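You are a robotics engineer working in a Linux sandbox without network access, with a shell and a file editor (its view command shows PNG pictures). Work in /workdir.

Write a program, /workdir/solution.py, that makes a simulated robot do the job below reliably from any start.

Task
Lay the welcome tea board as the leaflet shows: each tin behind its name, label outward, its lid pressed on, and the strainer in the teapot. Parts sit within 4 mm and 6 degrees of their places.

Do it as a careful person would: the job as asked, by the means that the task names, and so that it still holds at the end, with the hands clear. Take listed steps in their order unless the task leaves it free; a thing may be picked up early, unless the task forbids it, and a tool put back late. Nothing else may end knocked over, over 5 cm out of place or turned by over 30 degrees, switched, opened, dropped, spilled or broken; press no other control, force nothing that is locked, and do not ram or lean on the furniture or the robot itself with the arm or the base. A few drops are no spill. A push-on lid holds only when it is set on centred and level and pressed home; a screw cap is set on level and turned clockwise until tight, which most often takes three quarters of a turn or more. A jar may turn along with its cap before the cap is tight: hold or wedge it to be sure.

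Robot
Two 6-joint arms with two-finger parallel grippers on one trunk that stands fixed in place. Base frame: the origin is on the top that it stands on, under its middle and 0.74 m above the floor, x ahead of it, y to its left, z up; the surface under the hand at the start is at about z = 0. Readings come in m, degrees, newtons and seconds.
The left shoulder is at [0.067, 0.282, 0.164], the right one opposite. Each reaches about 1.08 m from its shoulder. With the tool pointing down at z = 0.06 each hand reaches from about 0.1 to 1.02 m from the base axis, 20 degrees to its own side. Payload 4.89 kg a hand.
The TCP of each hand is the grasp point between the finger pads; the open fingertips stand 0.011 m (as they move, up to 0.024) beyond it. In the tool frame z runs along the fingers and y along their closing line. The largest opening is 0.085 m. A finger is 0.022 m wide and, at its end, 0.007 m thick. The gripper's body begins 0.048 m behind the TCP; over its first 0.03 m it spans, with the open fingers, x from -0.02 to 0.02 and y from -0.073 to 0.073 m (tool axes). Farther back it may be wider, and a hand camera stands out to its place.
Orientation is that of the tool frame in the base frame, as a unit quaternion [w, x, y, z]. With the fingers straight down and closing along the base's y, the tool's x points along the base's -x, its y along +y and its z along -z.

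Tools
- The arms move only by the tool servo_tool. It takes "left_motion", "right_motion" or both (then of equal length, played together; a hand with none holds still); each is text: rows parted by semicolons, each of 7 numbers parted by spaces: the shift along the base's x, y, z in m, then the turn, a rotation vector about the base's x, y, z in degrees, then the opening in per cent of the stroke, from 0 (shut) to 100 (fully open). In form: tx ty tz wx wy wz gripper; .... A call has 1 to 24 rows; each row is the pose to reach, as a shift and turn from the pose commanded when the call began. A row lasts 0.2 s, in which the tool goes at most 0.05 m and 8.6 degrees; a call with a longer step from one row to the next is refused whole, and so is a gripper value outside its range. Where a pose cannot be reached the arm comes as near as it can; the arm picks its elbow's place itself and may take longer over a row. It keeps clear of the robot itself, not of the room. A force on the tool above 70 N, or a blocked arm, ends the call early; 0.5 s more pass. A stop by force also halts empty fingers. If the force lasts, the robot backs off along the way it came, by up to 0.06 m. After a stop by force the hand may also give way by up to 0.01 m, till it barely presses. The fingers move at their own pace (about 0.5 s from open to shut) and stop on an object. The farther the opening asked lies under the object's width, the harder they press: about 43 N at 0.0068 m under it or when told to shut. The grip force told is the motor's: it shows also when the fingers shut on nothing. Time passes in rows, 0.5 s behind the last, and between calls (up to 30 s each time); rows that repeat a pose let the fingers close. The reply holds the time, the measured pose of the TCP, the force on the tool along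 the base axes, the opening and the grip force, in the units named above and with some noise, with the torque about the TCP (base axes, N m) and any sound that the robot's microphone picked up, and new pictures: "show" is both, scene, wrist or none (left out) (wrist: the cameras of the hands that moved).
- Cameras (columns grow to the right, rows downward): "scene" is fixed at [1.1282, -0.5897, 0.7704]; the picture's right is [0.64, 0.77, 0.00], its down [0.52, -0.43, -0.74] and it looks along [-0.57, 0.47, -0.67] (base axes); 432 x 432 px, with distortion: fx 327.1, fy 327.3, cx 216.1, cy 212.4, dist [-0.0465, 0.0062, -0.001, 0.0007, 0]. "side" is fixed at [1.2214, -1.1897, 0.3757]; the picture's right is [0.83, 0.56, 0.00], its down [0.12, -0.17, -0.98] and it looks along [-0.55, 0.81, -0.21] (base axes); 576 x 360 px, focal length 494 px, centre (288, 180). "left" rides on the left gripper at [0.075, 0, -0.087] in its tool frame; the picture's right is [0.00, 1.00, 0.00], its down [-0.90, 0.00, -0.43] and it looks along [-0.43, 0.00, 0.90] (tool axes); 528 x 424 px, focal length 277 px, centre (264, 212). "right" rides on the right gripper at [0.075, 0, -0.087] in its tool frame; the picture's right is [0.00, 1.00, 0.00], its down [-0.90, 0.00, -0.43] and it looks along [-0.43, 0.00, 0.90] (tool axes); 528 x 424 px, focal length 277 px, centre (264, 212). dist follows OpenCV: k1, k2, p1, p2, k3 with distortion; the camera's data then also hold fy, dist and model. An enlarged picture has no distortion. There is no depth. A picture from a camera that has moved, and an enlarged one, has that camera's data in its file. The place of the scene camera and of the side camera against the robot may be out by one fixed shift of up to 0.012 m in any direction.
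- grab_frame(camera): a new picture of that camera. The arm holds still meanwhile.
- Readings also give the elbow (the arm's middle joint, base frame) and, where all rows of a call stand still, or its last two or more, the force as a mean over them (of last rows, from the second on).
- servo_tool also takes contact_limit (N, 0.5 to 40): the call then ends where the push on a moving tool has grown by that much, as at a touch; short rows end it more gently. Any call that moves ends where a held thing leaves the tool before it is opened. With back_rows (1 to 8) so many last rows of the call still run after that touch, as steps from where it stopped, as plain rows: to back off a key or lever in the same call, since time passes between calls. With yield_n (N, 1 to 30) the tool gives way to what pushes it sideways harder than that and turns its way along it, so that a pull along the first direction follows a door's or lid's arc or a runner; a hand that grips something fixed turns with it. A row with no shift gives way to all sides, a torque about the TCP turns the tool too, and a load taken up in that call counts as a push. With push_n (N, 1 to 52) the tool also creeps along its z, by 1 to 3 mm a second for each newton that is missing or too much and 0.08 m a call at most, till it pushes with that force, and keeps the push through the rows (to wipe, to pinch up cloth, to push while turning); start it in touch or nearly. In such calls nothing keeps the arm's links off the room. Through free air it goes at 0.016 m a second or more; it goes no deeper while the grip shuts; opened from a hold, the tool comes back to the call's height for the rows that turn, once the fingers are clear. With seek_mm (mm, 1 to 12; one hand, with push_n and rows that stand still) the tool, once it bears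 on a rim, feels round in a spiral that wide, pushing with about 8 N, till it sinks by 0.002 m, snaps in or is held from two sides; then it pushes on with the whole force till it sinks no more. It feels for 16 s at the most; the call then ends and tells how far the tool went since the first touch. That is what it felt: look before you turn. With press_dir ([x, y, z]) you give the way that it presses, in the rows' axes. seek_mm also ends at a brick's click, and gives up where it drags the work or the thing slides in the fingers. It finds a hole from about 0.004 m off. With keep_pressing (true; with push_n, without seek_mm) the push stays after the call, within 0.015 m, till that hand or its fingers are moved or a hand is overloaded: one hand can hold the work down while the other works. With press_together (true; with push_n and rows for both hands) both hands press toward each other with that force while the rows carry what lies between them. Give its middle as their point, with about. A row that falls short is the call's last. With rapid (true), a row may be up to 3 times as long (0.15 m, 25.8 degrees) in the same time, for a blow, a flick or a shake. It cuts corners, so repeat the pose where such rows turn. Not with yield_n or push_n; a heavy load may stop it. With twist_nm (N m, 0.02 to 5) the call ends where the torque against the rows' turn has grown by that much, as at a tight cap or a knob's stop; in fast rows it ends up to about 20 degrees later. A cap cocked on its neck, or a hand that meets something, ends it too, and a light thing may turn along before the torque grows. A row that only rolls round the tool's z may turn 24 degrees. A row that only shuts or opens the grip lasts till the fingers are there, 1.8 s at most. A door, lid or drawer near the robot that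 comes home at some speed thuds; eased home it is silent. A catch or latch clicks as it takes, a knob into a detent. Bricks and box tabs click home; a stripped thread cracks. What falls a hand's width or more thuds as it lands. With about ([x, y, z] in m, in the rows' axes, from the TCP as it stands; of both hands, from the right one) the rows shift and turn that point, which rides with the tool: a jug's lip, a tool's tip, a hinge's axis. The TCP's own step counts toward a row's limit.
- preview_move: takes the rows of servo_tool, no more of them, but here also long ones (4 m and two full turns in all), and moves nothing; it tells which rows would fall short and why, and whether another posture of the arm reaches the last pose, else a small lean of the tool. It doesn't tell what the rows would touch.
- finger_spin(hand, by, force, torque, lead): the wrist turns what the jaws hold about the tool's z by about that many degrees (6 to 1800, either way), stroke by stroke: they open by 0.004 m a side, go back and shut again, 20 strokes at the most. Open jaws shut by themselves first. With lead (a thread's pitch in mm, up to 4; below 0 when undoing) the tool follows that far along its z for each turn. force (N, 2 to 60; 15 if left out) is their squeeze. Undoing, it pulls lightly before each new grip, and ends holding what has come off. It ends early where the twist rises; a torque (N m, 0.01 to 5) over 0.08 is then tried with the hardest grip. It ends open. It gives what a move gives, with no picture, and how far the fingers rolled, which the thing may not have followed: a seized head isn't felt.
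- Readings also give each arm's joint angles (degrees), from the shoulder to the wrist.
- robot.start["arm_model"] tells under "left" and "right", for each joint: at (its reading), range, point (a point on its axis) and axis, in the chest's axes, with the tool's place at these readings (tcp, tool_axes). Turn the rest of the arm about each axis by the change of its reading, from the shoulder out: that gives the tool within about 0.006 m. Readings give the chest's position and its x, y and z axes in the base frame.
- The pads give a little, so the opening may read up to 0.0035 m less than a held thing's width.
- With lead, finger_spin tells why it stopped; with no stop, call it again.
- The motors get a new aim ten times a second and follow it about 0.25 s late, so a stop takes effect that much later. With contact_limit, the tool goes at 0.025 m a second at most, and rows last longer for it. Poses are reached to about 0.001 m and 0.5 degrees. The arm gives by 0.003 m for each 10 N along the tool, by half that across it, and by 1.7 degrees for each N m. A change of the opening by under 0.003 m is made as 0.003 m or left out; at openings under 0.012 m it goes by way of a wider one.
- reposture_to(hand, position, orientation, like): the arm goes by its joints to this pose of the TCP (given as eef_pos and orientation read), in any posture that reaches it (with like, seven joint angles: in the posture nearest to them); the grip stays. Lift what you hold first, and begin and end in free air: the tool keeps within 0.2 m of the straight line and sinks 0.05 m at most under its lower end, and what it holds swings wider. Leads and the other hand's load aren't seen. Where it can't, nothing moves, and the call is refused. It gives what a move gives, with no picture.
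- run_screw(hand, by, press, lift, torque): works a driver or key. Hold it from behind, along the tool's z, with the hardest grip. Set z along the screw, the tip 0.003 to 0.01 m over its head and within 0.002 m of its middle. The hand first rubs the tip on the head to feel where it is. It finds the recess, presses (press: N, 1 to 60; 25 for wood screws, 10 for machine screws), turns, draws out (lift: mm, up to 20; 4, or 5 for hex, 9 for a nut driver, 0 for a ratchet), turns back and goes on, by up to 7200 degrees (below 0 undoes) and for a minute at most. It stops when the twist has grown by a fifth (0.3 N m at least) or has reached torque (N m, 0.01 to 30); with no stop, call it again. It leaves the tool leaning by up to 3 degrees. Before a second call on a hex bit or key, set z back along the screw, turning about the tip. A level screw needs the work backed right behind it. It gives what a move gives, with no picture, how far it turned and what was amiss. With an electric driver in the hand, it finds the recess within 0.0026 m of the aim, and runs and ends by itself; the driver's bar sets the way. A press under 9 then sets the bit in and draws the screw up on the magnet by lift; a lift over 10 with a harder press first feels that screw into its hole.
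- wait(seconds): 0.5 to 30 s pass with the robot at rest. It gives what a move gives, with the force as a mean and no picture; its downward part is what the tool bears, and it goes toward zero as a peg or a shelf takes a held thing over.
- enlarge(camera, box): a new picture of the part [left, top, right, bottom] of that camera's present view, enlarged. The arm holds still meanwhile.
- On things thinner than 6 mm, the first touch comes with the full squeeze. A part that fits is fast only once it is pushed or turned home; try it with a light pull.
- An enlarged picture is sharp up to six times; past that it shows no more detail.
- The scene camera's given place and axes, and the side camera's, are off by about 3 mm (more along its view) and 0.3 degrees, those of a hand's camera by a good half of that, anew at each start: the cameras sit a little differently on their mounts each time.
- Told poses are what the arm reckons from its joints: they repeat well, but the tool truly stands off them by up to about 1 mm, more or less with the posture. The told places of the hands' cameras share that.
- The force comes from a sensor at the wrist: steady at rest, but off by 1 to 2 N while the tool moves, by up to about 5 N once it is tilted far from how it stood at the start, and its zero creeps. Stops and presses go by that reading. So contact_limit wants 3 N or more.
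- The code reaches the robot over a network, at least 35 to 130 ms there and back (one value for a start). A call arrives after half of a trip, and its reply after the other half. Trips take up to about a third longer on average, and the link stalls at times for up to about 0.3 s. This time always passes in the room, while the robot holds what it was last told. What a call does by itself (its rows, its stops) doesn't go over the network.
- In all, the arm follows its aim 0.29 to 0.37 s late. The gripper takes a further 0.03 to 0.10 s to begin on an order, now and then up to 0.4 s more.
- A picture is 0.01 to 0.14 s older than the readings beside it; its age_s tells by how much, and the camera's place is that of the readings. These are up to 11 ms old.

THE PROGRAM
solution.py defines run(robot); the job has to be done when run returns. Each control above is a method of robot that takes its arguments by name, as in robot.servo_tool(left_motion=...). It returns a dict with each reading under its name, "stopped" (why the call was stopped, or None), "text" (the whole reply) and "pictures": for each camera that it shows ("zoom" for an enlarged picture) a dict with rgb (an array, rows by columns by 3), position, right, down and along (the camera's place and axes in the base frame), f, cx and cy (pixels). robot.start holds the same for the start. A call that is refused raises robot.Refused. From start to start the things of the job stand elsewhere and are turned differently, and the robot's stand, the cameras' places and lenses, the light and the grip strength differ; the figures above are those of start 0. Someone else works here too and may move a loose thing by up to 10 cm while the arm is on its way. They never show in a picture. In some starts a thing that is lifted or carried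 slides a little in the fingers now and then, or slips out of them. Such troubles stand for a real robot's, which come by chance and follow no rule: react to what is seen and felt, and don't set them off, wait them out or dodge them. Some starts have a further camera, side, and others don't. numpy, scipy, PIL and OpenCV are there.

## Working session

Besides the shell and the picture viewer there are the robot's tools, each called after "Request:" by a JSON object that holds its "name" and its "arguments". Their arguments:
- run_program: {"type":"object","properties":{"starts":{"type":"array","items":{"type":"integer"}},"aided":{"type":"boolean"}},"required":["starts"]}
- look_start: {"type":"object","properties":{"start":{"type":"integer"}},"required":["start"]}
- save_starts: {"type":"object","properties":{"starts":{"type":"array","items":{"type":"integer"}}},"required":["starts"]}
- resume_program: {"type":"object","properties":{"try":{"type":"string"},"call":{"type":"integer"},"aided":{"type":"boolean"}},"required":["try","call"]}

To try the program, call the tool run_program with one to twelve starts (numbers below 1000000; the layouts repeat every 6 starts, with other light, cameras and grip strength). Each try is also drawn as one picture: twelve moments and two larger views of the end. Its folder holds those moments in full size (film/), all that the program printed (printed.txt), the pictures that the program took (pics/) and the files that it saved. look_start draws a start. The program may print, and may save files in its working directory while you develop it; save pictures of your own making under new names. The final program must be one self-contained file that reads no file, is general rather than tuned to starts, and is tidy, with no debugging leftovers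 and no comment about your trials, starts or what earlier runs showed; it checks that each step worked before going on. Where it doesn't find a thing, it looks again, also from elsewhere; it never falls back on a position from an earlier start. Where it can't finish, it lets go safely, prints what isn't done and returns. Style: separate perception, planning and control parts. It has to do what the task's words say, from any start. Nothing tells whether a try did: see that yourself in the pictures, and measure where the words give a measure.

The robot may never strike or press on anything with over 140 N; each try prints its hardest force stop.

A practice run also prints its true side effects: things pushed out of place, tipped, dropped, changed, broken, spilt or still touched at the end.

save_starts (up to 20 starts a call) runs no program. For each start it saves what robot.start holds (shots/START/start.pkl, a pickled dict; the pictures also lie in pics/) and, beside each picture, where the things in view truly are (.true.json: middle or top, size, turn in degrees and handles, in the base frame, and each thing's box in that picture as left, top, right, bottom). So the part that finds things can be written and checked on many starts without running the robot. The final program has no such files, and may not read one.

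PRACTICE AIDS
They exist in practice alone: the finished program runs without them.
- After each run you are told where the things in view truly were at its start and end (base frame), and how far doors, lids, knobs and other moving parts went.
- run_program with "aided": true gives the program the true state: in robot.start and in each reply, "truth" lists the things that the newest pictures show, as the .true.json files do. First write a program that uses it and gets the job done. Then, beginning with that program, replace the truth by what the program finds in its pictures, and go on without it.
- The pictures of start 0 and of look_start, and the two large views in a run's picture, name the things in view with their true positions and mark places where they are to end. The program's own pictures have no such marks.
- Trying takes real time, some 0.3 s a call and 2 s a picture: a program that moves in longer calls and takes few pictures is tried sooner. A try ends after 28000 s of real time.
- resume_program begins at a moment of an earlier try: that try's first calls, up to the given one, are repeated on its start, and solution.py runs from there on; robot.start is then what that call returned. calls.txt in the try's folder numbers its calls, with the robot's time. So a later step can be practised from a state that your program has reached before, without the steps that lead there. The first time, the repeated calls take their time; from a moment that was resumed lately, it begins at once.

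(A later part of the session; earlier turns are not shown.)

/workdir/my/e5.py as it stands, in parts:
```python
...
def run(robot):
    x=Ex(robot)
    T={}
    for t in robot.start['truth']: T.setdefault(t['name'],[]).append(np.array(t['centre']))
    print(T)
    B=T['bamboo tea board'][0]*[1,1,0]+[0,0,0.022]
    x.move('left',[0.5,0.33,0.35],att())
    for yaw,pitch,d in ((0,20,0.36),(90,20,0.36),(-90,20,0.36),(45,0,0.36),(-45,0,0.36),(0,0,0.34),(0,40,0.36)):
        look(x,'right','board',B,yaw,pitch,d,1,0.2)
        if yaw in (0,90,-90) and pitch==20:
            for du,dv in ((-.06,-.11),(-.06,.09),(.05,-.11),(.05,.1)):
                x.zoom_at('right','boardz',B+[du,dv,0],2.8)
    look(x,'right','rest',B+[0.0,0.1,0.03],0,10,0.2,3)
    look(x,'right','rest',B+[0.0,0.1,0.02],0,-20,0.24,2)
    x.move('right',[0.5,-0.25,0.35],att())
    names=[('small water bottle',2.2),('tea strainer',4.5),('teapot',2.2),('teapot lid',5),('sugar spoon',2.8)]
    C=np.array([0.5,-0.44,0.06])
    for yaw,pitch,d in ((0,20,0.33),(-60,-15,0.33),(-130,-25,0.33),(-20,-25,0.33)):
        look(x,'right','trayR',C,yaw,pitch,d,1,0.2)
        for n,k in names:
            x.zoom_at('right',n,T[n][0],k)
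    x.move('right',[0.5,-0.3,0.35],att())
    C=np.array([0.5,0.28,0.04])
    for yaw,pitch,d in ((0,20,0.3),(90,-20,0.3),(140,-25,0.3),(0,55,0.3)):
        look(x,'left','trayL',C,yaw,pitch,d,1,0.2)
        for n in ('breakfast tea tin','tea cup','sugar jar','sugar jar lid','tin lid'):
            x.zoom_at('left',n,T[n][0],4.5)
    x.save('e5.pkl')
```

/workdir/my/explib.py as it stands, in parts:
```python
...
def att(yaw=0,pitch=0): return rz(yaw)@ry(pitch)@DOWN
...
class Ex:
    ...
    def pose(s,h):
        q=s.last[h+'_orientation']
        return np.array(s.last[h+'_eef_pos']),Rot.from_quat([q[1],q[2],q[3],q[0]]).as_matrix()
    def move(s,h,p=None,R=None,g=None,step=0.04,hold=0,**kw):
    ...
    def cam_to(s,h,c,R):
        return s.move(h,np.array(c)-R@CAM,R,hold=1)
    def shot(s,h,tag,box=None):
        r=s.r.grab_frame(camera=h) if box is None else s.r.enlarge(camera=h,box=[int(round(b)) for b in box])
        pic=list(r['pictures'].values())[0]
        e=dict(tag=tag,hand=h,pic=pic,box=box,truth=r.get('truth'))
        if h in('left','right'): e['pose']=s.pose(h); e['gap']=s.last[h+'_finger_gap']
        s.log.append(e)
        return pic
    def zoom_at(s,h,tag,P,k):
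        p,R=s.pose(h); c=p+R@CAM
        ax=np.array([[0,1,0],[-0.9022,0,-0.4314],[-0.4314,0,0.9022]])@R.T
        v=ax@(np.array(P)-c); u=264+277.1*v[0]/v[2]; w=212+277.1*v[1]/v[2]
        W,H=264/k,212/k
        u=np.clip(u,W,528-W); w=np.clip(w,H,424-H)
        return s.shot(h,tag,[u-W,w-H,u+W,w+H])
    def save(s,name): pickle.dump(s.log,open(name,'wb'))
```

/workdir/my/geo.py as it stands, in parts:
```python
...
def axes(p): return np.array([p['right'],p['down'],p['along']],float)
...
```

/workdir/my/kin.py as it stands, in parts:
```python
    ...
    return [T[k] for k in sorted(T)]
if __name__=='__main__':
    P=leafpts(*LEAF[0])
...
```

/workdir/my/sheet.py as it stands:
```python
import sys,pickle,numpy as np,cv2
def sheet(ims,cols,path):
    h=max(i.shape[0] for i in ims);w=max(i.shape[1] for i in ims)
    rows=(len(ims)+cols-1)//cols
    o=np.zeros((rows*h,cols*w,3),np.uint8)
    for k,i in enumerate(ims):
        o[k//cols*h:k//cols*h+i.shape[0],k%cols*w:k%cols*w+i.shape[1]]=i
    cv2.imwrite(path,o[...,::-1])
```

View /workdir/my/z.png

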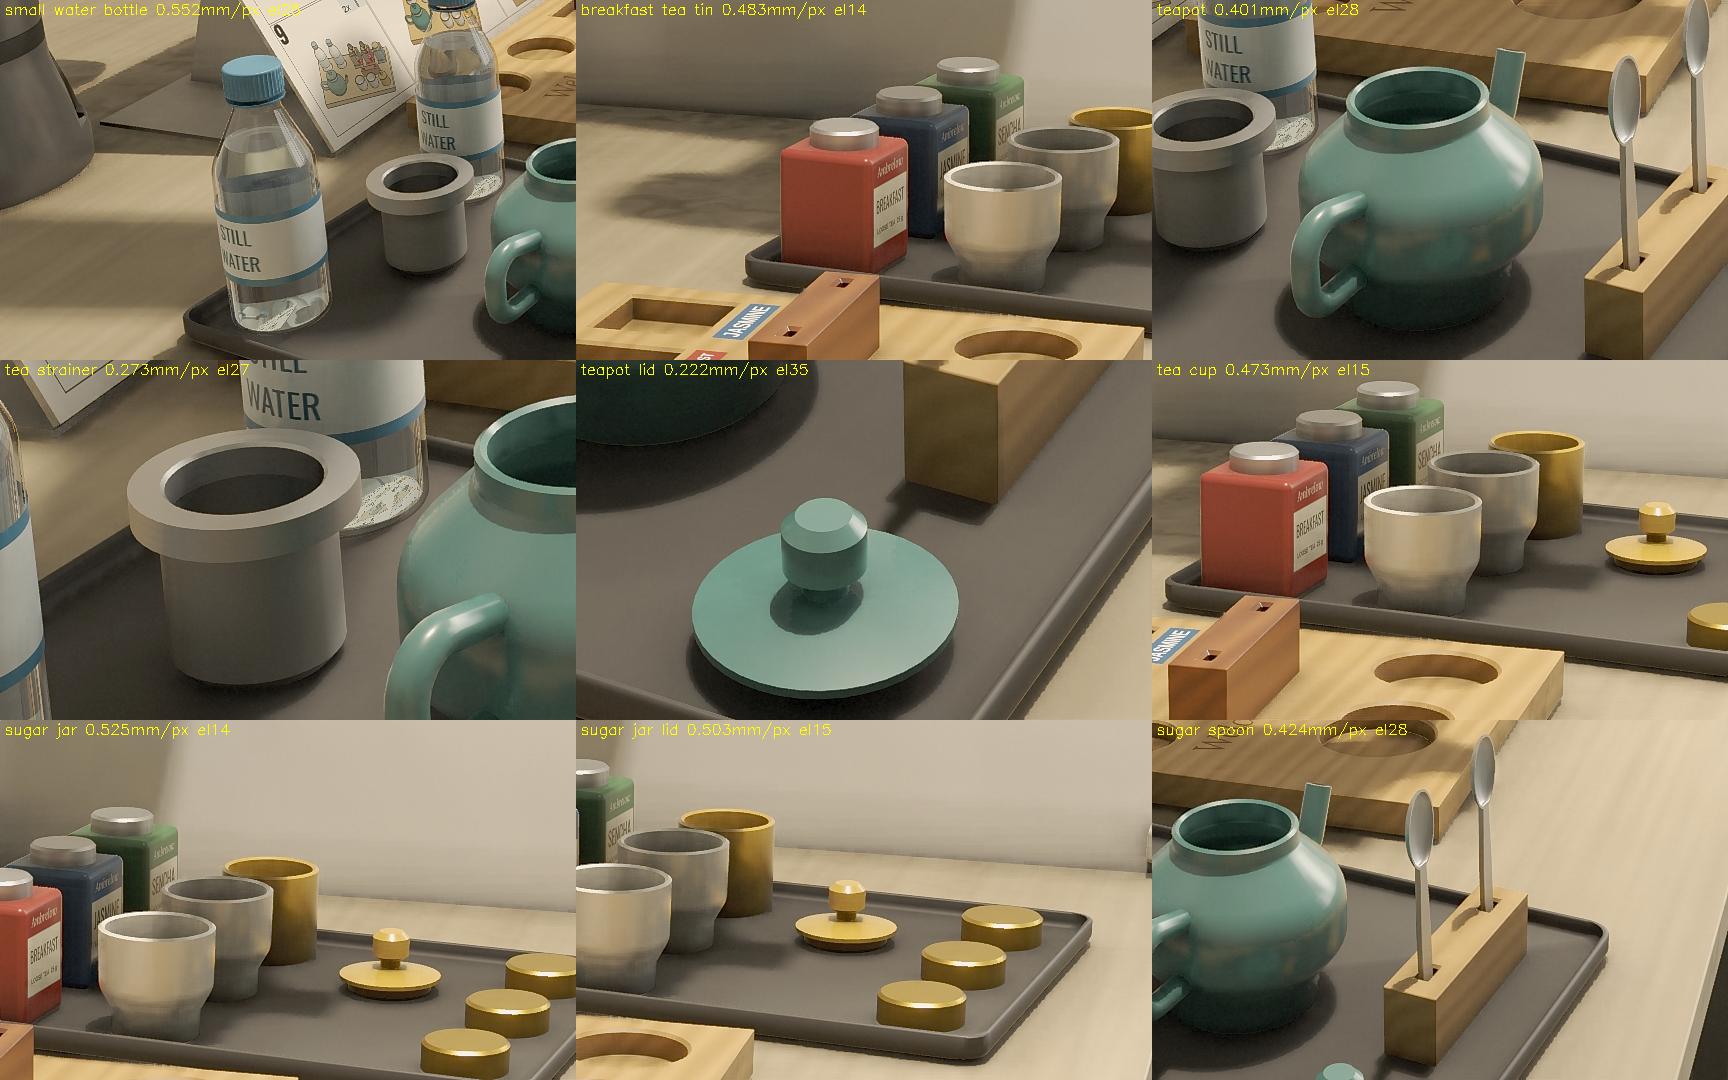

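```bash
cd /workdir; cat > my/meas.py <<'E'
import sys;sys.path.insert(0,'/workdir/my')
from geo import *
from scipy.spatial.transform import Rotation as Rot
from scipy.optimize import least_squares
np.set_printoptions(precision=3,suppress=True,linewidth=170)
def tone(p):
    if 'tone' not in p: p['tone']=cv2.GaussianBlur(np.log(p['rgb'].astype('f4')+14),(0,0),0.9)
    return p['tone']
def cproj(p,P,m):
    v=(P*1e-3-p['position'])@axes(p).T
    v=(v-m[:3]*1e-3)@Rot.from_rotvec(m[3:6],degrees=True).as_matrix()
    return np.c_[p['cx']+p['f']*v[:,0]/v[:,2],p['cy']+p['f']*v[:,1]/v[:,2]]-0.5,v[:,2]
def ring(x,y,z,r,n=48):
    a=np.arange(n)*2*np.pi/n;c,s=np.cos(a),np.sin(a)
    return np.c_[x+r*c,y+r*s,np.full(n,z)],np.c_[-s,c,0*c]
def line(a,b,n):
    a,b=np.array(a,float),np.array(b,float);t=((np.arange(n)+.5)/n)[:,None]
    return a+(b-a)*t,np.tile((b-a)/np.linalg.norm(b-a),(n,1))
def rect(x,y,z,hx,hy,n=8,k=0.88):
    L=[line((x+s*hx,y-k*hy,z),(x+s*hx,y+k*hy,z),n) for s in(-1,1)]+[line((x-k*hx,y+s*hy,z),(x+k*hx,y+s*hy,z),n) for s in(-1,1)]
    return cat(L)
def cat(L): return np.vstack([l[0] for l in L]),np.vstack([l[1] for l in L])
def peaks(p,uv,n,reach,minr=0.012):
    R=int(np.ceil(reach))+2;d=np.arange(-R,R+.01,0.5);t=np.c_[-n[:,1],n[:,0]];g=0
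    for k in(-2,0,2):
        Q=(uv+k*t)[:,None]+d[None,:,None]*n[:,None]
        g=g+cv2.remap(tone(p),Q[...,0].astype('f4'),Q[...,1].astype('f4'),cv2.INTER_CUBIC,borderMode=cv2.BORDER_REPLICATE)/3
    e=np.linalg.norm(g[:,2:]-g[:,:-2],axis=2)/np.sqrt(3);d=d[1:-1]
    pk=np.zeros_like(e);pk[:,1:-1]=e[:,1:-1]*((e[:,1:-1]>e[:,:-2])&(e[:,1:-1]>=e[:,2:]))
    sc=np.sqrt(pk)*np.exp(-(d/reach)**2)*(abs(d)<=reach)*(pk>minr);j=np.clip(sc.argmax(1),1,len(d)-2);i=np.arange(len(j))
    a,b,c=e[i,j-1],e[i,j],e[i,j+1];off=d[j]+0.25*(a-c)/np.minimum(a-2*b+c,-1e-9)
    H,W=p['rgb'].shape[:2]
    ok=(sc.max(1)>0)&(uv[:,0]>4)&(uv[:,0]<W-5)&(uv[:,1]>4)&(uv[:,1]<H-5)
    return off,np.where(ok,b/(b+0.04),0)
def solve(par,free,model,pics,reaches,prior={},verbose=True):
    """model(par,i)->P,T,vis (mm, base); par['m'] mount; reaches in mm"""
    def pack(): return np.concatenate([np.atleast_1d(par[k]).astype(float) for k in free])
    def unpack(x):
        q=dict(par);j=0
        for k in free:
            n=np.size(par[k]);q[k]=x[j:j+n] if np.ndim(par[k]) else x[j];j+=n
        return q
    x00=pack();sig=np.concatenate([np.broadcast_to(prior.get(k,3.),np.shape(np.atleast_1d(par[k]))) for k in free])
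    for reach in reaches:
        D=[]
        for i,p in enumerate(pics):
            P,T,vis=model(par,i);m=par[p.get('mk','m')];uv,z=cproj(p,P,m);t=cproj(p,P+0.1*T,m)[0]-uv;t/=np.linalg.norm(t,axis=1)[:,None]+1e-12;n=np.c_[-t[:,1],t[:,0]]
            s=p['f']/np.median(z)*1e-3;off,w=peaks(p,uv,n,max(1.3,reach*s));w=w*vis
            if 'mask' in p: w=w*p['mask'][np.clip(uv[:,1].astype(int),0,p['mask'].shape[0]-1),np.clip(uv[:,0].astype(int),0,p['mask'].shape[1]-1)]
            D.append((uv+off[:,None]*n,n,w,max(1.3,reach*s)))
        def res(x):
            q=unpack(x);r=[]
            for i,p in enumerate(pics):
                F,n,w,s=D[i];k=w>0;uv=cproj(p,model(q,i,False)[0][k],q[p.get('mk','m')])[0]
                r.append(((uv-F[k])*n[k]).sum(1))
            return np.concatenate(r)
        W=np.concatenate([d[2][d[2]>0] for d in D]);S=np.concatenate([np.full((d[2]>0).sum(),d[3]) for d in D])
        x=pack();r0=res(x);J=np.array([(res(x+1e-2*e)-r0)/1e-2 for e in np.eye(len(x))]).T;dx=0*x
        for it in range(8):
            r=r0+J@dx;w=W/(1+(r/(0.35*S))**2)**2/0.5**2
            H=J.T@(J*w[:,None])+np.diag(1/sig**2)
            dx=np.linalg.solve(H,-J.T@(w*r0)-(x-x00)/sig**2)
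        par.update(unpack(x+dx))
    if verbose: print('n',len(r),'mad px',np.median(abs(r)).round(3))
    return par
def draw(p,P,vis,m,k=2,col=(0,255,255)):
    im=cv2.resize((255*(p['rgb']/255.)**0.6).astype('u1'),None,fx=k,fy=k,interpolation=cv2.INTER_CUBIC)
    for u,v in cproj(p,P[vis>0],m)[0]: cv2.circle(im,(int(((u+.5)*k-.5)*16),int(((v+.5)*k-.5)*16)),14,col,-1,cv2.LINE_AA,4)
    return im
def place(pose,P,T):
    R=Rot.from_euler('z',pose[3],degrees=True).as_matrix();return P@R.T+pose[:3],T@R.T
def fmask(e):
    p=e['pic'];m=np.ones(p['rgb'].shape[:2],'u1')
    for poly in ([(-50,500),(-50,320),(60,300),(128,248),(172,248),(172,305),(140,365),(160,420),(190,378),(338,378),(368,420),(388,365),(356,305),(356,248),(400,248),(468,300),(580,320),(580,500)],):
        q=(np.array(poly)-[264,212])/277.1*p['f']+[p['cx'],p['cy']];cv2.fillPoly(m,[q.astype(int)],0)
    p['mask']=m;return p
E
cat > my/m_board.py <<'E'
from meas import *
L=pickle.load(open('/workdir/runs/007_start3/e5.pkl','rb'))
pics=[fmask(e) for e in L[:21]]
par=dict(m=np.zeros(6),pose=np.array([491,-87,0,3.]),top=22.,size=np.array([125,200.]),ch=1.5,cd=1.5,depth=12.,
 c=np.array([-80,-154,-80,-74,60,-110,78,25,78,92,78,160.]),r=np.array([25.8,34.2,21.5,25.8]),sq=np.array([-80,21,91,161.]),h=24.6,
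 pl=np.array([-42,6.8,25.7,0.2]),rest=np.array([10,91,12,50.]),rz=54.,sl=np.array([35.,3.4,6.8]),sl2=np.array([2.2,5.4,1.5]))
def model(q,i,v=True):
    Ls=[];V=[];z=q['top'];p=pics[i]
    eye=Rot.from_euler('z',-q['pose'][3],degrees=True).apply(p['position']*1e3-q['pose'][:3])
    def add(l,vis=None): Ls.append(l);V.append(np.ones(len(l[0])) if vis is None else vis*1.)
    add(rect(0,0,z,*q['size'],n=30,k=.97))
    for k,j in enumerate((0,0,1,2,2,3)):
        x,y=q['c'][2*k:2*k+2];r=q['r'][j]
        add(ring(x,y,z,r+q['ch']))
        for zz in (z-q['cd'],z-q['depth']):
            l=ring(x,y,zz,r);X=l[0]+(eye-l[0])*(z-zz)/(eye[2]-zz);add(l,np.hypot(X[:,0]-x,X[:,1]-y)<r-0.3*(z-zz)/1.5*(zz>z-5)-1.5*(zz<z-5))
    for y in q['sq'][1:]:
        x=q['sq'][0];h=q['h'];add(rect(x,y,z,h+q['ch'],h+q['ch']))
        for zz in (z-q['cd'],z-q['depth']):
            l=rect(x,y,zz,h,h);X=l[0]+(eye-l[0])*(z-zz)/(eye[2]-zz);add(l,np.maximum(abs(X[:,0]-x),abs(X[:,1]-y))<h-0.3*(z-zz)/1.5*(zz>z-5)-1.5*(zz<z-5))
        add(rect(q['pl'][0],y,z+q['pl'][3],*q['pl'][1:3]))
    x,y,hx,hy=q['rest'];add(rect(x,y,q['rz'],hx,hy,n=14))
    for s in(-1,1):
        add(rect(x,y+s*q['sl'][0],q['rz'],*q['sl'][1:],n=5,k=.7))
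        l=rect(x,y+s*q['sl'][0],q['rz']-q['sl2'][2],*q['sl2'][:2],n=5,k=.7);add(l,np.full(20,p['f']>700))
    P,T=place(q['pose'],*cat(Ls));return P,T,np.concatenate(V)
solve(par,['m','pose'],model,pics,[4,3,2,1.5],dict(m=[2,2,2,.2,.2,.2],pose=[3,3,1,1]));print(par['m'],par['pose'])
par['pose'][2]=0
fr=[k for k in par if k!='size']
solve(par,fr,model,pics,[3,2,1.5,1,1,.7,.7,.5,.5,.4,.4],dict(m=[2,2,2,.2,.2,.2],pose=[3,3,.001,1]))
for k in par: print(k,np.round(par[k],2))
pickle.dump(par,open('/workdir/my/board3.pkl','wb'))
ims=[]
for i in (2,4,19,20):
    P,T,v=model(par,i);ims.append(draw(pics[i],P,v,par['m'],1.6))
sheet(ims,2,'/workdir/my/z.png')
E
cd my; time python3 m_board.py
```

```text
n 10427 mad px 0.543
[ 0.094  1.333  2.815 -0.141 -0.096  0.478] [490.5   -87.522  -2.354   2.259]
n 10116 mad px 0.246
m [-0.08  2.67  0.59  0.01  0.02  0.01]
pose [490.3  -86.7   -0.     2.68]
top 21.41
size [125. 200.]
ch 1.56
cd 1.75
depth 11.3
c [ -80.37 -155.66  -80.68  -75.36   60.17 -110.62   77.97   25.01   77.98   92.1    77.99  160.16]
r [25.52 34.52 21.97 25.95]
sq [-80.15  20.12  90.14 160.22]
h 24.68
pl [-42.09   6.81  25.82   0.2 ]
rest [11.63 90.36 11.71 49.65]
rz 53.16
sl [35.08  2.15  6.57]
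sl2 [2.11 6.68 0.2 ]
real	0m27.362s
user	0m28.270s
sys	0m0.228s
```

View /workdir/my/z.png

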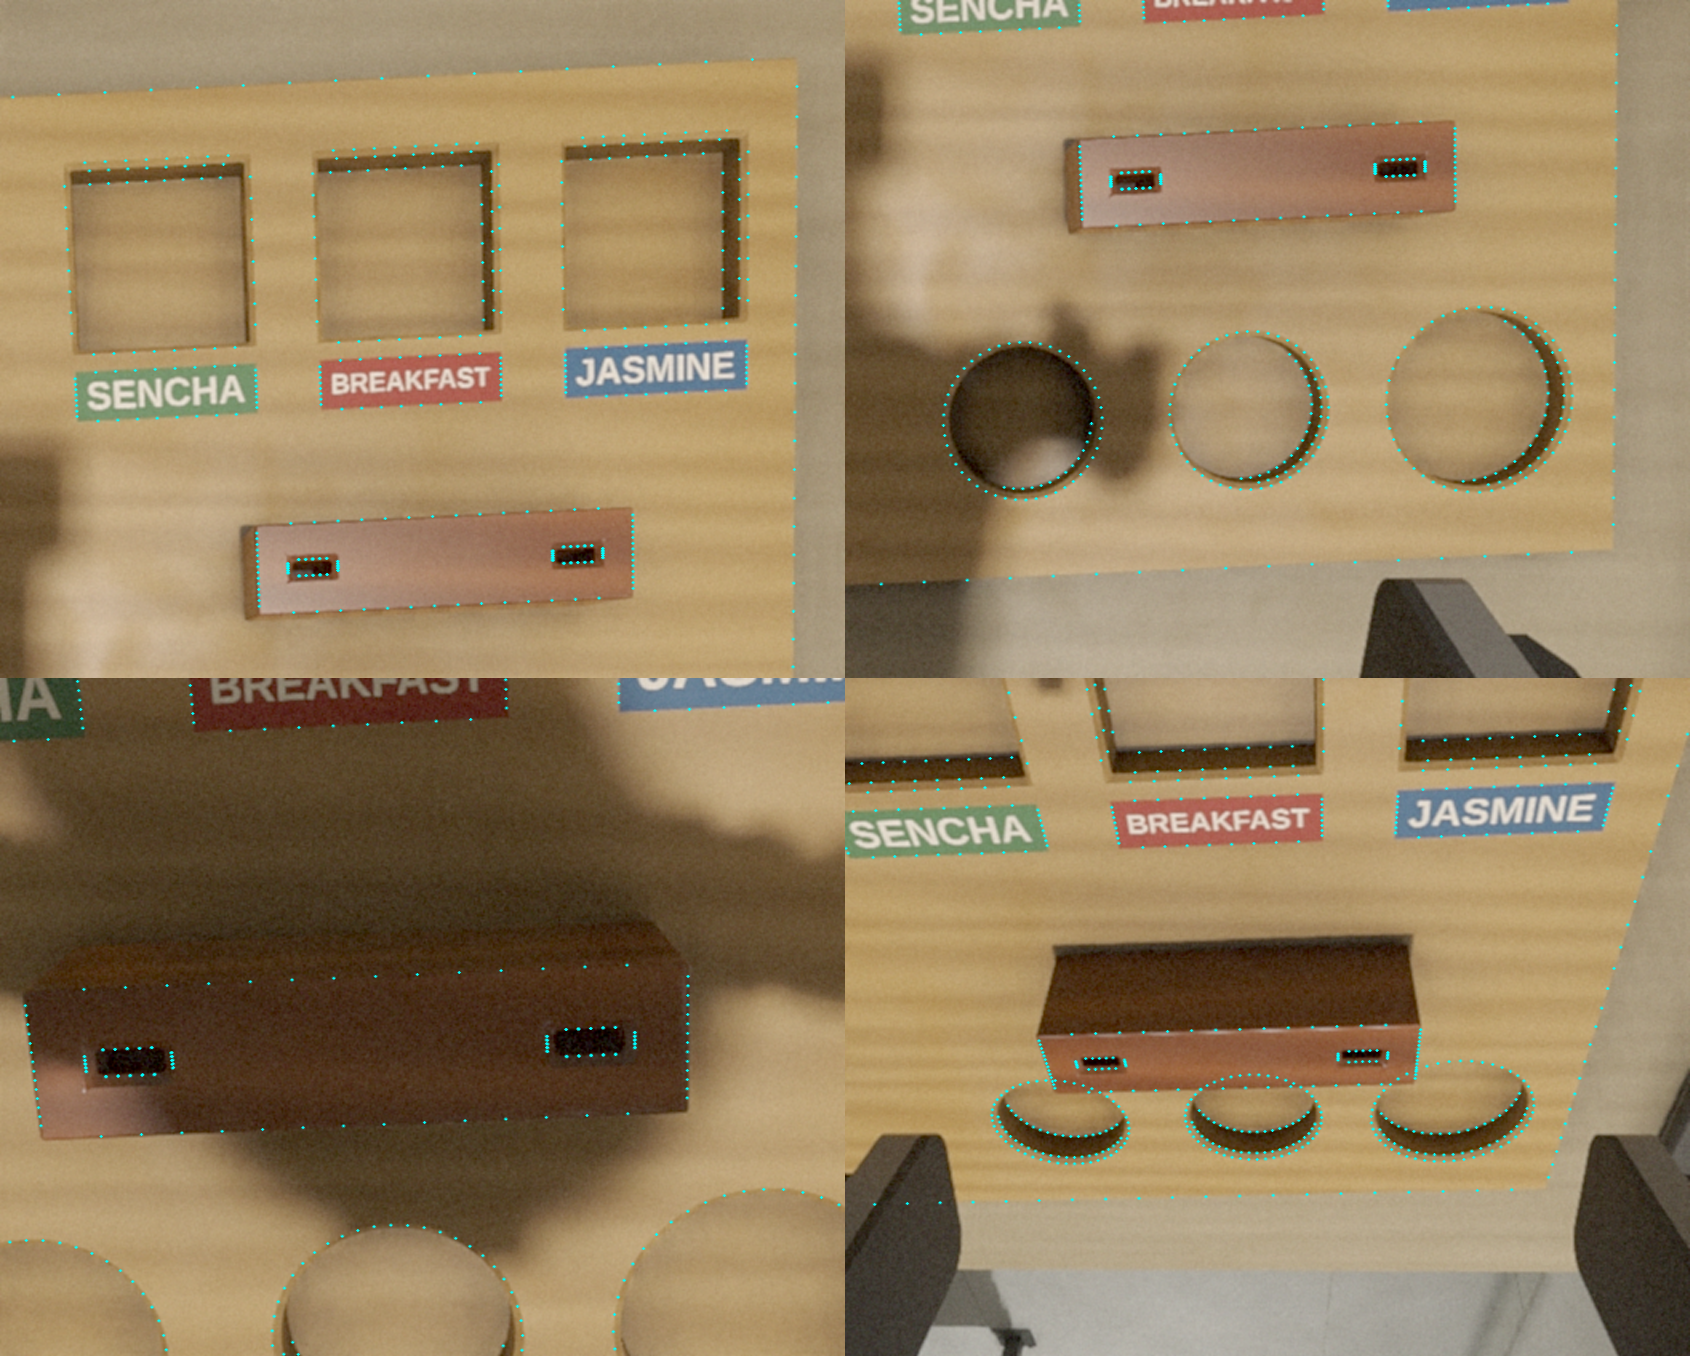

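```bash
cd /workdir/my; python3 - <<'E'
import re
s=open('meas.py').read()
s=s.replace("np.log(p['rgb'].astype('f4')+14)","p['rgb'].astype('f4')")
s=s.replace("e=np.linalg.norm(g[:,2:]-g[:,:-2],axis=2)/np.sqrt(3);d=d[1:-1]","e=np.linalg.norm(g[:,2:]-g[:,:-2],axis=2)/np.sqrt(3)/(g.mean((1,2))[:,None]+14);d=d[1:-1]")
open('meas.py','w').write(s)
E
cat > m_parts.py <<'E'
from meas import *
L=pickle.load(open('/workdir/runs/007_start3/e5.pkl','rb'))
S=pickle.load(open('/workdir/runs/008_start1/e6.pkl','rb'))
def inside_fn(prof):
    im=np.zeros((640,240),'u1');cv2.fillPoly(im,[np.round(np.array(prof)*4).astype(int)+[0,8]],1);im[:,0]=im[:,1];im=cv2.erode(im,np.ones((3,3)))
    return lambda Q:im[np.clip(Q[...,2]*4+8.5,0,639).astype(int),np.clip(np.hypot(Q[...,0],Q[...,1])*4+.5,0,239).astype(int)]>0
def flank(a,b,eye,n=10):
    t=(np.arange(n)+.5)/n*.8+.1;r=a[0]+(b[0]-a[0])*t;z=a[1]+(b[1]-a[1])*t;k=(b[0]-a[0])/(b[1]-a[1])
    c=(r+k*(eye[2]-z))/np.hypot(eye[0],eye[1]);ok=abs(c)<1;out=[]
    for s in(-1,1):
        an=np.arctan2(eye[1],eye[0])+s*np.arccos(np.clip(c,-1,1))
        out.append((np.c_[r*np.cos(an),r*np.sin(an),z],np.c_[k*np.cos(an),k*np.sin(an),1+0*an]))
    return cat(out),np.r_[ok,ok]
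def lathe(prof,rings,flanks,eye,v,extra=None):
    Ls=[ring(0,0,prof[i][1],prof[i][0],60) for i in rings];V=[np.ones(60)]*len(rings)
    for i in flanks:
        l,ok=flank(prof[i],prof[i+1],eye);Ls.append(l);V.append(ok)
    P,T=cat(Ls);V=np.concatenate(V)
    if v:
        d=eye-P;d/=np.linalg.norm(d,axis=1)[:,None];Q=P[:,None]+d[:,None]*np.arange(.7,130,1.)[None,:,None]
        V=V*~inside_fn(prof)(Q).any(1)
    return P,T,V
parts={
'small water bottle':(dict(a=[22,0,25,4,25,27,25,30,25,62,25,65,25,88,13,120,13,124,15.5,124,15.5,138,14,140]),[2,3,4,5,9,10,11],[1,3,5,6,9],(382,-530),(369,-512)),
'tea strainer':(dict(a=[20,0,23,3,23,41,29,41,29,51,21.3,51,20,49.5,20,2]),[1,3,4,5,6,7],[1,3],(411,-451),(412,-440)),
'teapot':(dict(a=[32,0,34,2,34,14,43,24,46,34,46,50,41,62,28,75,28,81,27,82,25,82,24,80.5,24,74,42,50,30,4]),[1,7,8,9,10,11,12],[1,2,3,4,5,6,7],(516,-449),(515,-457)),
'teapot lid':(dict(a=[17,0,19,2,19,6,28,6,28,8,5,12,5,18,9,19,9,27.5,5.8,31]),[3,4,7,8,9],[7,8],(608,-517),(594,-540)),
'tea cup':(dict(a=[19.5,0,21,1.5,21,13,27.5,25,27.5,51.5,27,52,25,52,24.7,51.5,24.7,26,18,14,18,4]),[1,4,6,10],[1,2,3],(498,198),(457,223)),
'sugar jar':(dict(a=[23.5,0,25,1.5,25,45.5,24.5,46,22.8,46,22,45,22,4]),[1,2,4,6],[1],(493,358),(476,382)),
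'sugar jar lid':(dict(a=[19,0,21,2,21,6,25,6,25,8,5,12,5,18,9,19,9,27.5,5.8,31]),[3,4,7,8,9],[7,8],(573,318),(550,330)),
'tin lid':(dict(a=[18,0,20,0,20,12.5,18.5,14]),[1,2,3],[1],(647,208),(606,211)),
'breakfast tea tin':(dict(a=[17.5,57,17.5,58,17.5,67.5,16,69]),[1,2,3],[1],(416,197),(376,234)),
}
mL=np.zeros(6);mR=pickle.load(open('/workdir/my/board3.pkl','rb'))['m']
def setup(name,par,pics,index):
    for e in L:
        if e['tag']==name and not(e is L[39] or L.index(e) in range(39,45)): p=fmask(e);p['mk']='m'+e['hand'][0];pics.append(p);index.append((name,'p'+name))
    d,rg,fl,a,b=parts[name];par[name]=np.array(d['a'],float);par['p'+name]=np.array([*a,6,0.]);par['s'+name]=np.array([*b,6,0.])
    for e in S:
        if e['tag']==name: p=e['pic'];p['mk']='ms';pics.append(p);index.append((name,'s'+name))
if __name__=='__main__':
  L=[dict(e,i=i) for i,e in enumerate(L)]
  class LL(list):
    def index(s,e): return e['i']
  L=LL(L)
  for grp,mk in ((list(parts)[:4],'mr'),(list(parts)[4:],'ml')):
    par=dict(mr=mR.copy(),ml=np.zeros(6),ms=np.zeros(6));pics=[];index=[]
    for n in grp: setup(n,par,pics,index)
    def model(q,i,v=True):
        n,pk=index[i];_,rg,fl,_,_=parts[n];a=q[n].reshape(-1,2);prof=list(a)+[(0,a[-1][1]),(0,a[0][1])]
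        P,T,V=lathe(prof,rg,fl,pics[i]['position']*1e3-q[pk][:3],v);return P+q[pk][:3],T,V
    ps=['p'+n for n in grp];ss=['s'+n for n in grp]
    pr={**{k:[3,3,1,.01] for k in ps},**{k:[8,8,8,.01] for k in ss},'ml':[2,2,2,.2,.2,.2]}
    solve(par,ps+ss+(['ml'] if mk=='ml' else []),model,pics,[9,7,6,5,4,3,3,2,2,1.5,1],pr)
    pr.update({k:[3,3,.3,.01] for k in ps});pr.update({k:np.tile([1.,1.5],len(par[k])//2) for k in grp})
    for k in ps: par[k][2]=5.6
    for n in grp:
        j=np.argmax(par[n][1::2]);pr[n][1::2][par[n][1::2]==par[n][1::2][j]]=.01
    solve(par,ps+ss+grp+(['ml'] if mk=='ml' else []),model,pics,[2,2,1.5,1.5,1,1,.7,.7,.5,.5],pr)
    print(par[mk])
    for n in grp: print(n,par['p'+n][:3],[tuple(np.round(x,1).tolist()) for x in par[n].reshape(-1,2)])
    ims=[]
    for n in grp:
        I=[i for i in range(len(pics)) if index[i][0]==n]
        for i in (I[1],I[-2],I[-1]):
            P,T,v=model(par,i);ims.append(draw(pics[i],P,v,par[pics[i]['mk']],1))
    sheet(ims,3,f'/workdir/my/z_{mk}.png')
    pickle.dump(par,open(f'/workdir/my/parts_{mk}.pkl','wb'))
E
time python3 m_parts.py
```

```text
n 4071 mad px 0.749
n 3945 mad px 0.295
[-0.08   2.675  0.592  0.006  0.021  0.014]
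small water bottle [ 380.754 -529.662    5.056] [(22.0, 0.0), (23.4, 4.0), (23.3, 30.0), (25.5, 35.3), (25.2, 66.3), (25.1, 66.2), (24.7, 89.2), (11.3, 118.3), (13.0, 124.0), (13.9, 124.4), (14.1, 136.6), (13.7, 140.0)]
tea strainer [ 409.92  -450.526    5.599] [(20.0, 0.0), (22.4, 3.6), (23.2, 41.0), (27.1, 39.8), (29.1, 51.0), (20.9, 51.0), (20.2, 49.2), (18.7, 0.6)]
teapot [ 514.741 -446.693    6.273] [(32.0, 0.0), (33.8, 3.2), (33.6, 14.6), (42.1, 24.3), (46.8, 35.9), (46.9, 52.5), (41.1, 60.6), (26.8, 73.8), (27.0, 80.9), (27.0, 82.0), (25.4, 82.0), (23.7, 80.9), (24.8, 71.9), (42.0, 50.0), (30.0, 4.0)]
teapot lid [ 607.439 -517.412    5.468] [(17.0, 0.0), (19.0, 2.0), (19.0, 6.0), (28.1, 8.9), (28.1, 8.9), (5.0, 12.0), (5.0, 18.0), (8.8, 18.4), (9.0, 28.0), (5.9, 31.0)]
n 4056 mad px 0.812
n 3833 mad px 0.247
[ 1.569  1.188 -0.374 -0.012 -0.094  0.065]
tea cup [498.234 199.149   6.183] [(19.5, 0.0), (21.0, 1.6), (20.7, 12.5), (26.9, 24.1), (27.6, 52.1), (27.0, 52.0), (24.5, 52.0), (24.7, 51.5), (24.7, 26.0), (18.0, 14.0), (17.8, 6.5)]
sugar jar [494.002 359.084   6.27 ] [(23.5, 0.0), (25.0, 1.5), (25.0, 46.1), (24.5, 46.0), (21.9, 46.0), (22.0, 45.0), (22.0, 4.7)]
sugar jar lid [574.072 318.149   6.239] [(19.0, 0.0), (21.0, 2.0), (21.0, 6.0), (25.1, 8.9), (25.1, 8.9), (5.0, 12.0), (5.0, 18.0), (9.1, 19.0), (9.0, 27.9), (6.0, 31.0)]
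tin lid [646.923 208.009   5.74 ] [(18.0, 0.0), (19.9, 0.3), (20.0, 12.3), (18.6, 14.0)]
breakfast tea tin [415.999 198.041   6.024] [(17.5, 57.0), (16.5, 60.0), (16.6, 67.5), (15.0, 69.0)]
real	0m30.584s
user	0m34.825s
sys	0m0.240s
```

View /workdir/my/z_mr.png

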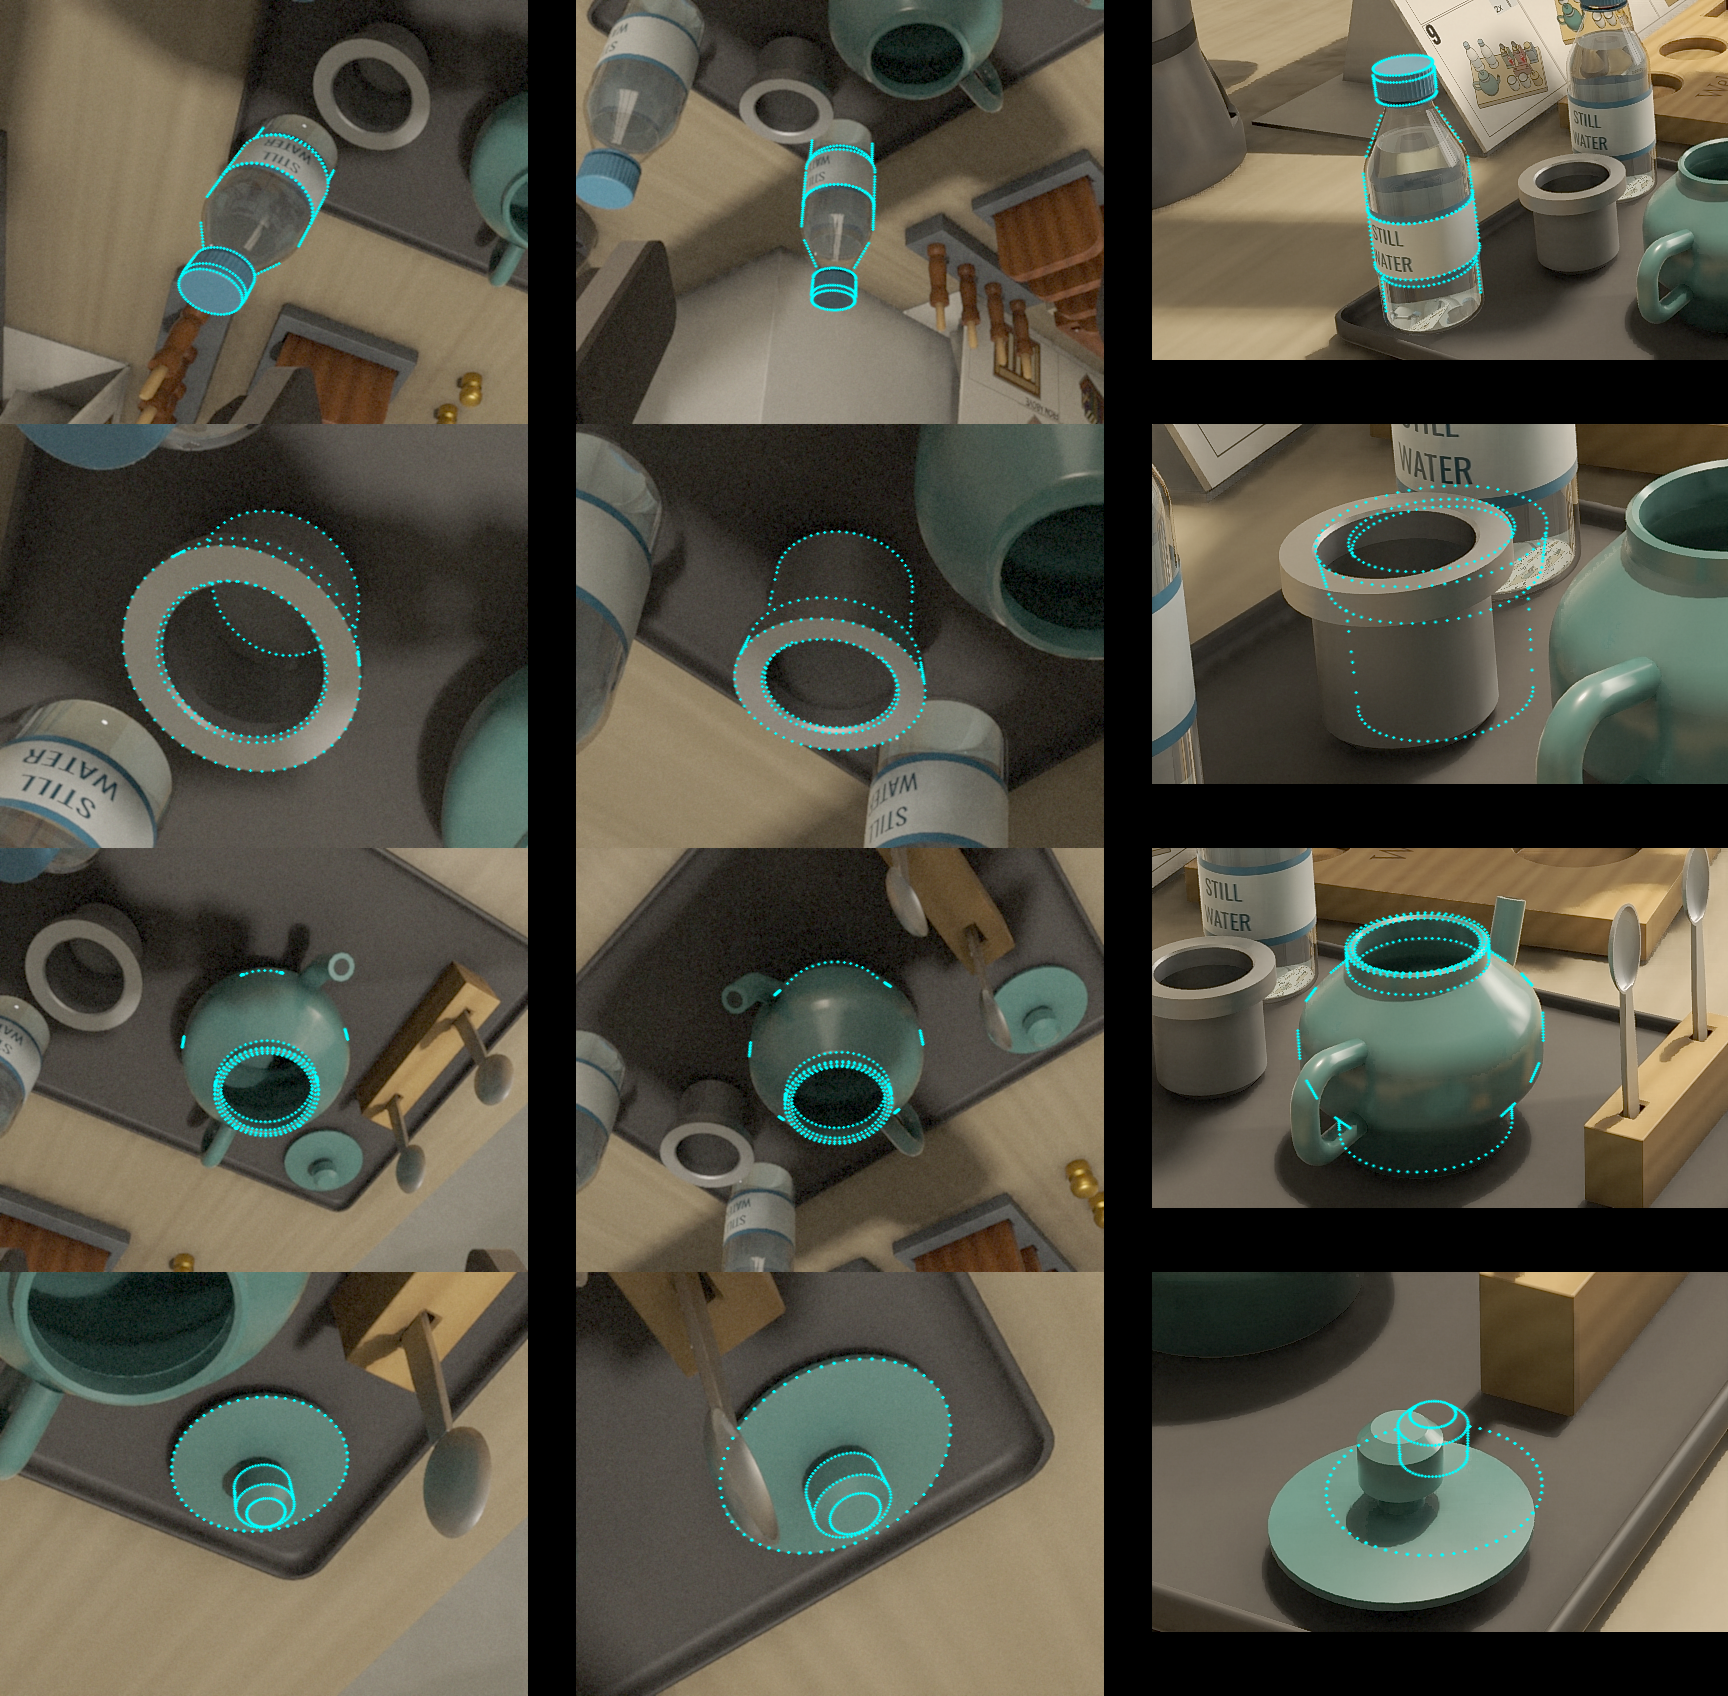

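```bash
cd /workdir; cat > my/e7.py <<'E'
def tip(g):
    a=np.arcsin((g/2-5.1)/57);return (11+13*(np.cos(a)-0.755)/0.245)*1e-3
def run(robot):
    x=Ex(robot)
    T={}
    for t in robot.start['truth']: T.setdefault(t['name'],[]).append((np.array(t['centre']),t['yaw']))
    jobs=[('right','small water bottle',1,28,116,0,2.0),('right','teapot',0,54,74.5,90,1.9),('right','tea strainer',0,58,36,90,4),('right','teapot lid',0,18,14,0,4.5),('right','sugar spoon',1,4,62,90,2.4),
      ('left','breakfast tea tin',0,48,28,90,3.3),('left','tea cup',0,55,27,90,4),('left','sugar jar',0,50,20,90,4),('left','sugar jar lid',0,18,14,90,4.5),('left','tin lid',0,40,2.5,90,5.5)]
    last=None
    for h,n,i,w,zt,yaw,k in jobs:
        o='left' if h=='right' else 'right';s=1 if o=='left' else -1
        if h!=last:
            x.move(h,[0.5,-s*0.3,0.33],att(),100)
            x.move(o,[0.5,s*0.25,0.4],att(),100)
            x.cam_to(o,[0.55,s*0.13,0.3],att(-s*90,-64.5))
            last=h
        c,a=T[n][i];a=(a+45)%90-45
        R=att(a+(-yaw if h=='right' else yaw));p=np.array([c[0],c[1],0.006+zt*1e-3+tip(w)])
        if n=='teapot': p[1]+=0.002
        x.move(h,[p[0],p[1],0.27],R,min(100,(w+22)/0.85))
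        x.move(h,p+[0,0,0.05],R,hold=1);x.shot(h,n+' pre',[132,130,396,342])
        x.move(h,p,R,contact_limit=6,step=0.01)
        r=x.move(h,p,R,0,hold=3)
        print(n,'gap',r[h+'_finger_gap'],r[h+'_gripper_force'],r[h+'_ft_force'])
        x.move(h,[p[0],p[1],0.3],R,step=0.025)
        r=x.move(h,[0.55,-s*0.15,0.3+p[2]-c[2]],att(0 if n=='sugar spoon' and 0 else -s*90*-1),step=0.03,hold=3)
        print('  carried',r[h+'_finger_gap'],r[h+'_ft_force'],[l for l in r['text'].split('\n') if 'leant' in l])
        x.shot(h,n+' held',[88,120,440,403])
        x.zoom_at(o,n+' side',[0.55,-s*0.15,0.3],k)
        if n in('sugar spoon','teapot'):
            x.move(h,None,att(0),hold=2);x.zoom_at(o,n+' side2',[0.55,-s*0.15,0.3],k)
        x.move(h,[p[0],p[1],0.3],R,step=0.03)
        x.move(h,p+[0,0,0.04],R,step=0.03,hold=1)
        r=x.move(h,p-[0,0,0.001],R,contact_limit=5,step=0.01);print('  down',np.array(r[h+'_eef_pos'])-p)
        x.move(h,None,R,min(100,(w+22)/0.85),hold=2)
        x.move(h,[p[0],p[1],0.27],R)
    x.save('e7.pkl')
E
cat my/explib.py my/e7.py > solution.py
```

```text
(no output)
```

Request:
{"name": "run_program", "arguments": {"starts": [3], "aided": true}}

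```text
start 3: the program ran to its end; ended at 305 s after 158 calls; force stops 0; side effects: none; picture: runs/009_start3/film.png
truly, at the start (base frame, m): bamboo tea board middle [0.491, -0.087, 0.027], turned 93.0 degrees; small water bottle middle [0.382, -0.53, 0.076], turned 92.0 degrees; small water bottle middle [0.376, -0.374, 0.076], turned 92.0 degrees; sencha tea tin middle [0.411, 0.353, 0.041], turned 92.0 degrees; breakfast tea tin middle [0.416, 0.197, 0.041], turned 92.0 degrees; jasmine tea tin middle [0.414, 0.275, 0.041], turned 92.0 degrees; teapot middle [0.516, -0.449, 0.047], turned 92.0 degrees; tea strainer middle [0.411, -0.451, 0.032], turned 92.0 degrees; teapot lid middle [0.608, -0.517, 0.022], turned 92.0 degrees; tea cup middle [0.498, 0.198, 0.032], turned 92.0 degrees; tea cup middle [0.496, 0.279, 0.032], turned 92.0 degrees; sugar jar middle [0.493, 0.358, 0.029], turned 92.0 degrees; sugar jar lid middle [0.573, 0.318, 0.022], turned 92.0 degrees; sugar spoon middle [0.602, -0.441, 0.064], turned 92.0 degrees; sugar spoon middle [0.599, -0.377, 0.064], turned 92.0 degrees; tin lid middle [0.647, 0.208, 0.013], turned -178.0 degrees
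truly, at the end (base frame, m): bamboo tea board middle [0.491, -0.087, 0.027], turned 93.0 degrees; small water bottle middle [0.381, -0.531, 0.076], turned 93.0 degrees; small water bottle middle [0.373, -0.373, 0.076], turned 93.0 degrees; sencha tea tin middle [0.411, 0.353, 0.041], turned 92.0 degrees; breakfast tea tin middle [0.416, 0.196, 0.041], turned 93.0 degrees; jasmine tea tin middle [0.414, 0.275, 0.041], turned 92.0 degrees; teapot middle [0.515, -0.448, 0.047], turned 92.0 degrees; tea strainer middle [0.409, -0.451, 0.032], turned 101.0 degrees; teapot lid middle [0.607, -0.516, 0.022], turned 92.0 degrees; tea cup middle [0.499, 0.199, 0.032], turned 92.0 degrees; tea cup middle [0.496, 0.279, 0.032], turned 92.0 degrees; sugar jar middle [0.493, 0.358, 0.029], turned 91.0 degrees; sugar jar lid middle [0.573, 0.318, 0.022], turned 92.0 degrees; sugar spoon middle [0.6, -0.439, 0.064], turned 93.0 degrees; sugar spoon middle [0.602, -0.376, 0.064], turned 93.0 degrees; tin lid middle [0.648, 0.208, 0.013], turned 172.0 degrees
small water bottle gap 0.0272 30.3 [-0.2, -0.4, 0.3]
  carried 0.0272 [-0.4, -0.4, -2.2] []
STOP right stopped in row 5 (right hand): the force on the tool changed by as much as was asked; the commanded pose now lies on the row's line, as far along as the tool got
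  down [-1.00000000e-04  2.00000000e-04  3.50802349e-04]
teapot gap 0.054 30.6 [-1.0, -0.3, 3.2]
  carried 0.054 [-0.5, 0.1, -1.5] []
STOP right stopped in row 5 (right hand): the force on the tool changed by as much as was asked; the commanded pose now lies on the row's line, as far along as the tool got
  down [1.00000000e-04 1.00000000e-04 4.17268723e-03]
tea strainer gap 0.058 30.8 [0.5, -0.1, 1.3]
  carried 0.0575 [0.3, 0.4, 0.8] []
  down [-0.0004     -0.0005     -0.00111033]
teapot lid gap 0.018 30.9 [0.0, 0.7, 0.6]
  carried 0.018 [0.2, -0.7, 0.4] []
  down [1.00000000e-04 1.00000000e-04 2.24347183e-04]
sugar spoon gap 0.0045 26.8 [3.5, -0.3, 1.4]
  carried 0.0045 [0.4, -0.9, -0.5] []
STOP right stopped in row 5 (right hand): the force on the tool changed by as much as was asked; the commanded pose now lies on the row's line, as far along as the tool got
  down [0.0014     0.         0.00277853]
breakfast tea tin gap 0.048 31.4 [-0.5, 0.1, 0.7]
  carried 0.048 [-1.6, -0.1, -1.0] []
STOP left stopped in row 5 (left hand): the force on the tool changed by as much as was asked; the commanded pose now lies on the row's line, as far along as the tool got
  down [ 0.0002     -0.0002      0.00660181]
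tea cup gap 0.0545 31.0 [-0.7, 1.0, 0.4]
  carried 0.0545 [-0.5, 0.1, -1.1] []
STOP left stopped in row 5 (left hand): the force on the tool changed by as much as was asked; the commanded pose now lies on the row's line, as far along as the tool got
  down [7.00000000e-04 1.00000000e-04 3.68989398e-04]
sugar jar gap 0.05 30.3 [-0.3, 0.0, 0.7]
  carried 0.05 [-0.7, 0.3, -0.9] []
STOP left stopped in row 5 (left hand): the force on the tool changed by as much as was asked; the commanded pose now lies on the row's line, as far along as the tool got
  down [-1.00000000e-04 -1.00000000e-04  3.38772513e-04]
sugar jar lid gap 0.018 30.6 [-0.5, -0.6, 2.1]
  carried 0.018 [-0.2, 0.5, -1.1] []
  down [2.00000000e-04 1.00000000e-04 2.24347183e-04]
tin lid gap 0.0405 31.0 [-1.4, 0.2, 6.2]
  carried 0.0405 [-0.9, 0.3, -0.1] []
  down [ 0.         -0.0002      0.00034496]
```

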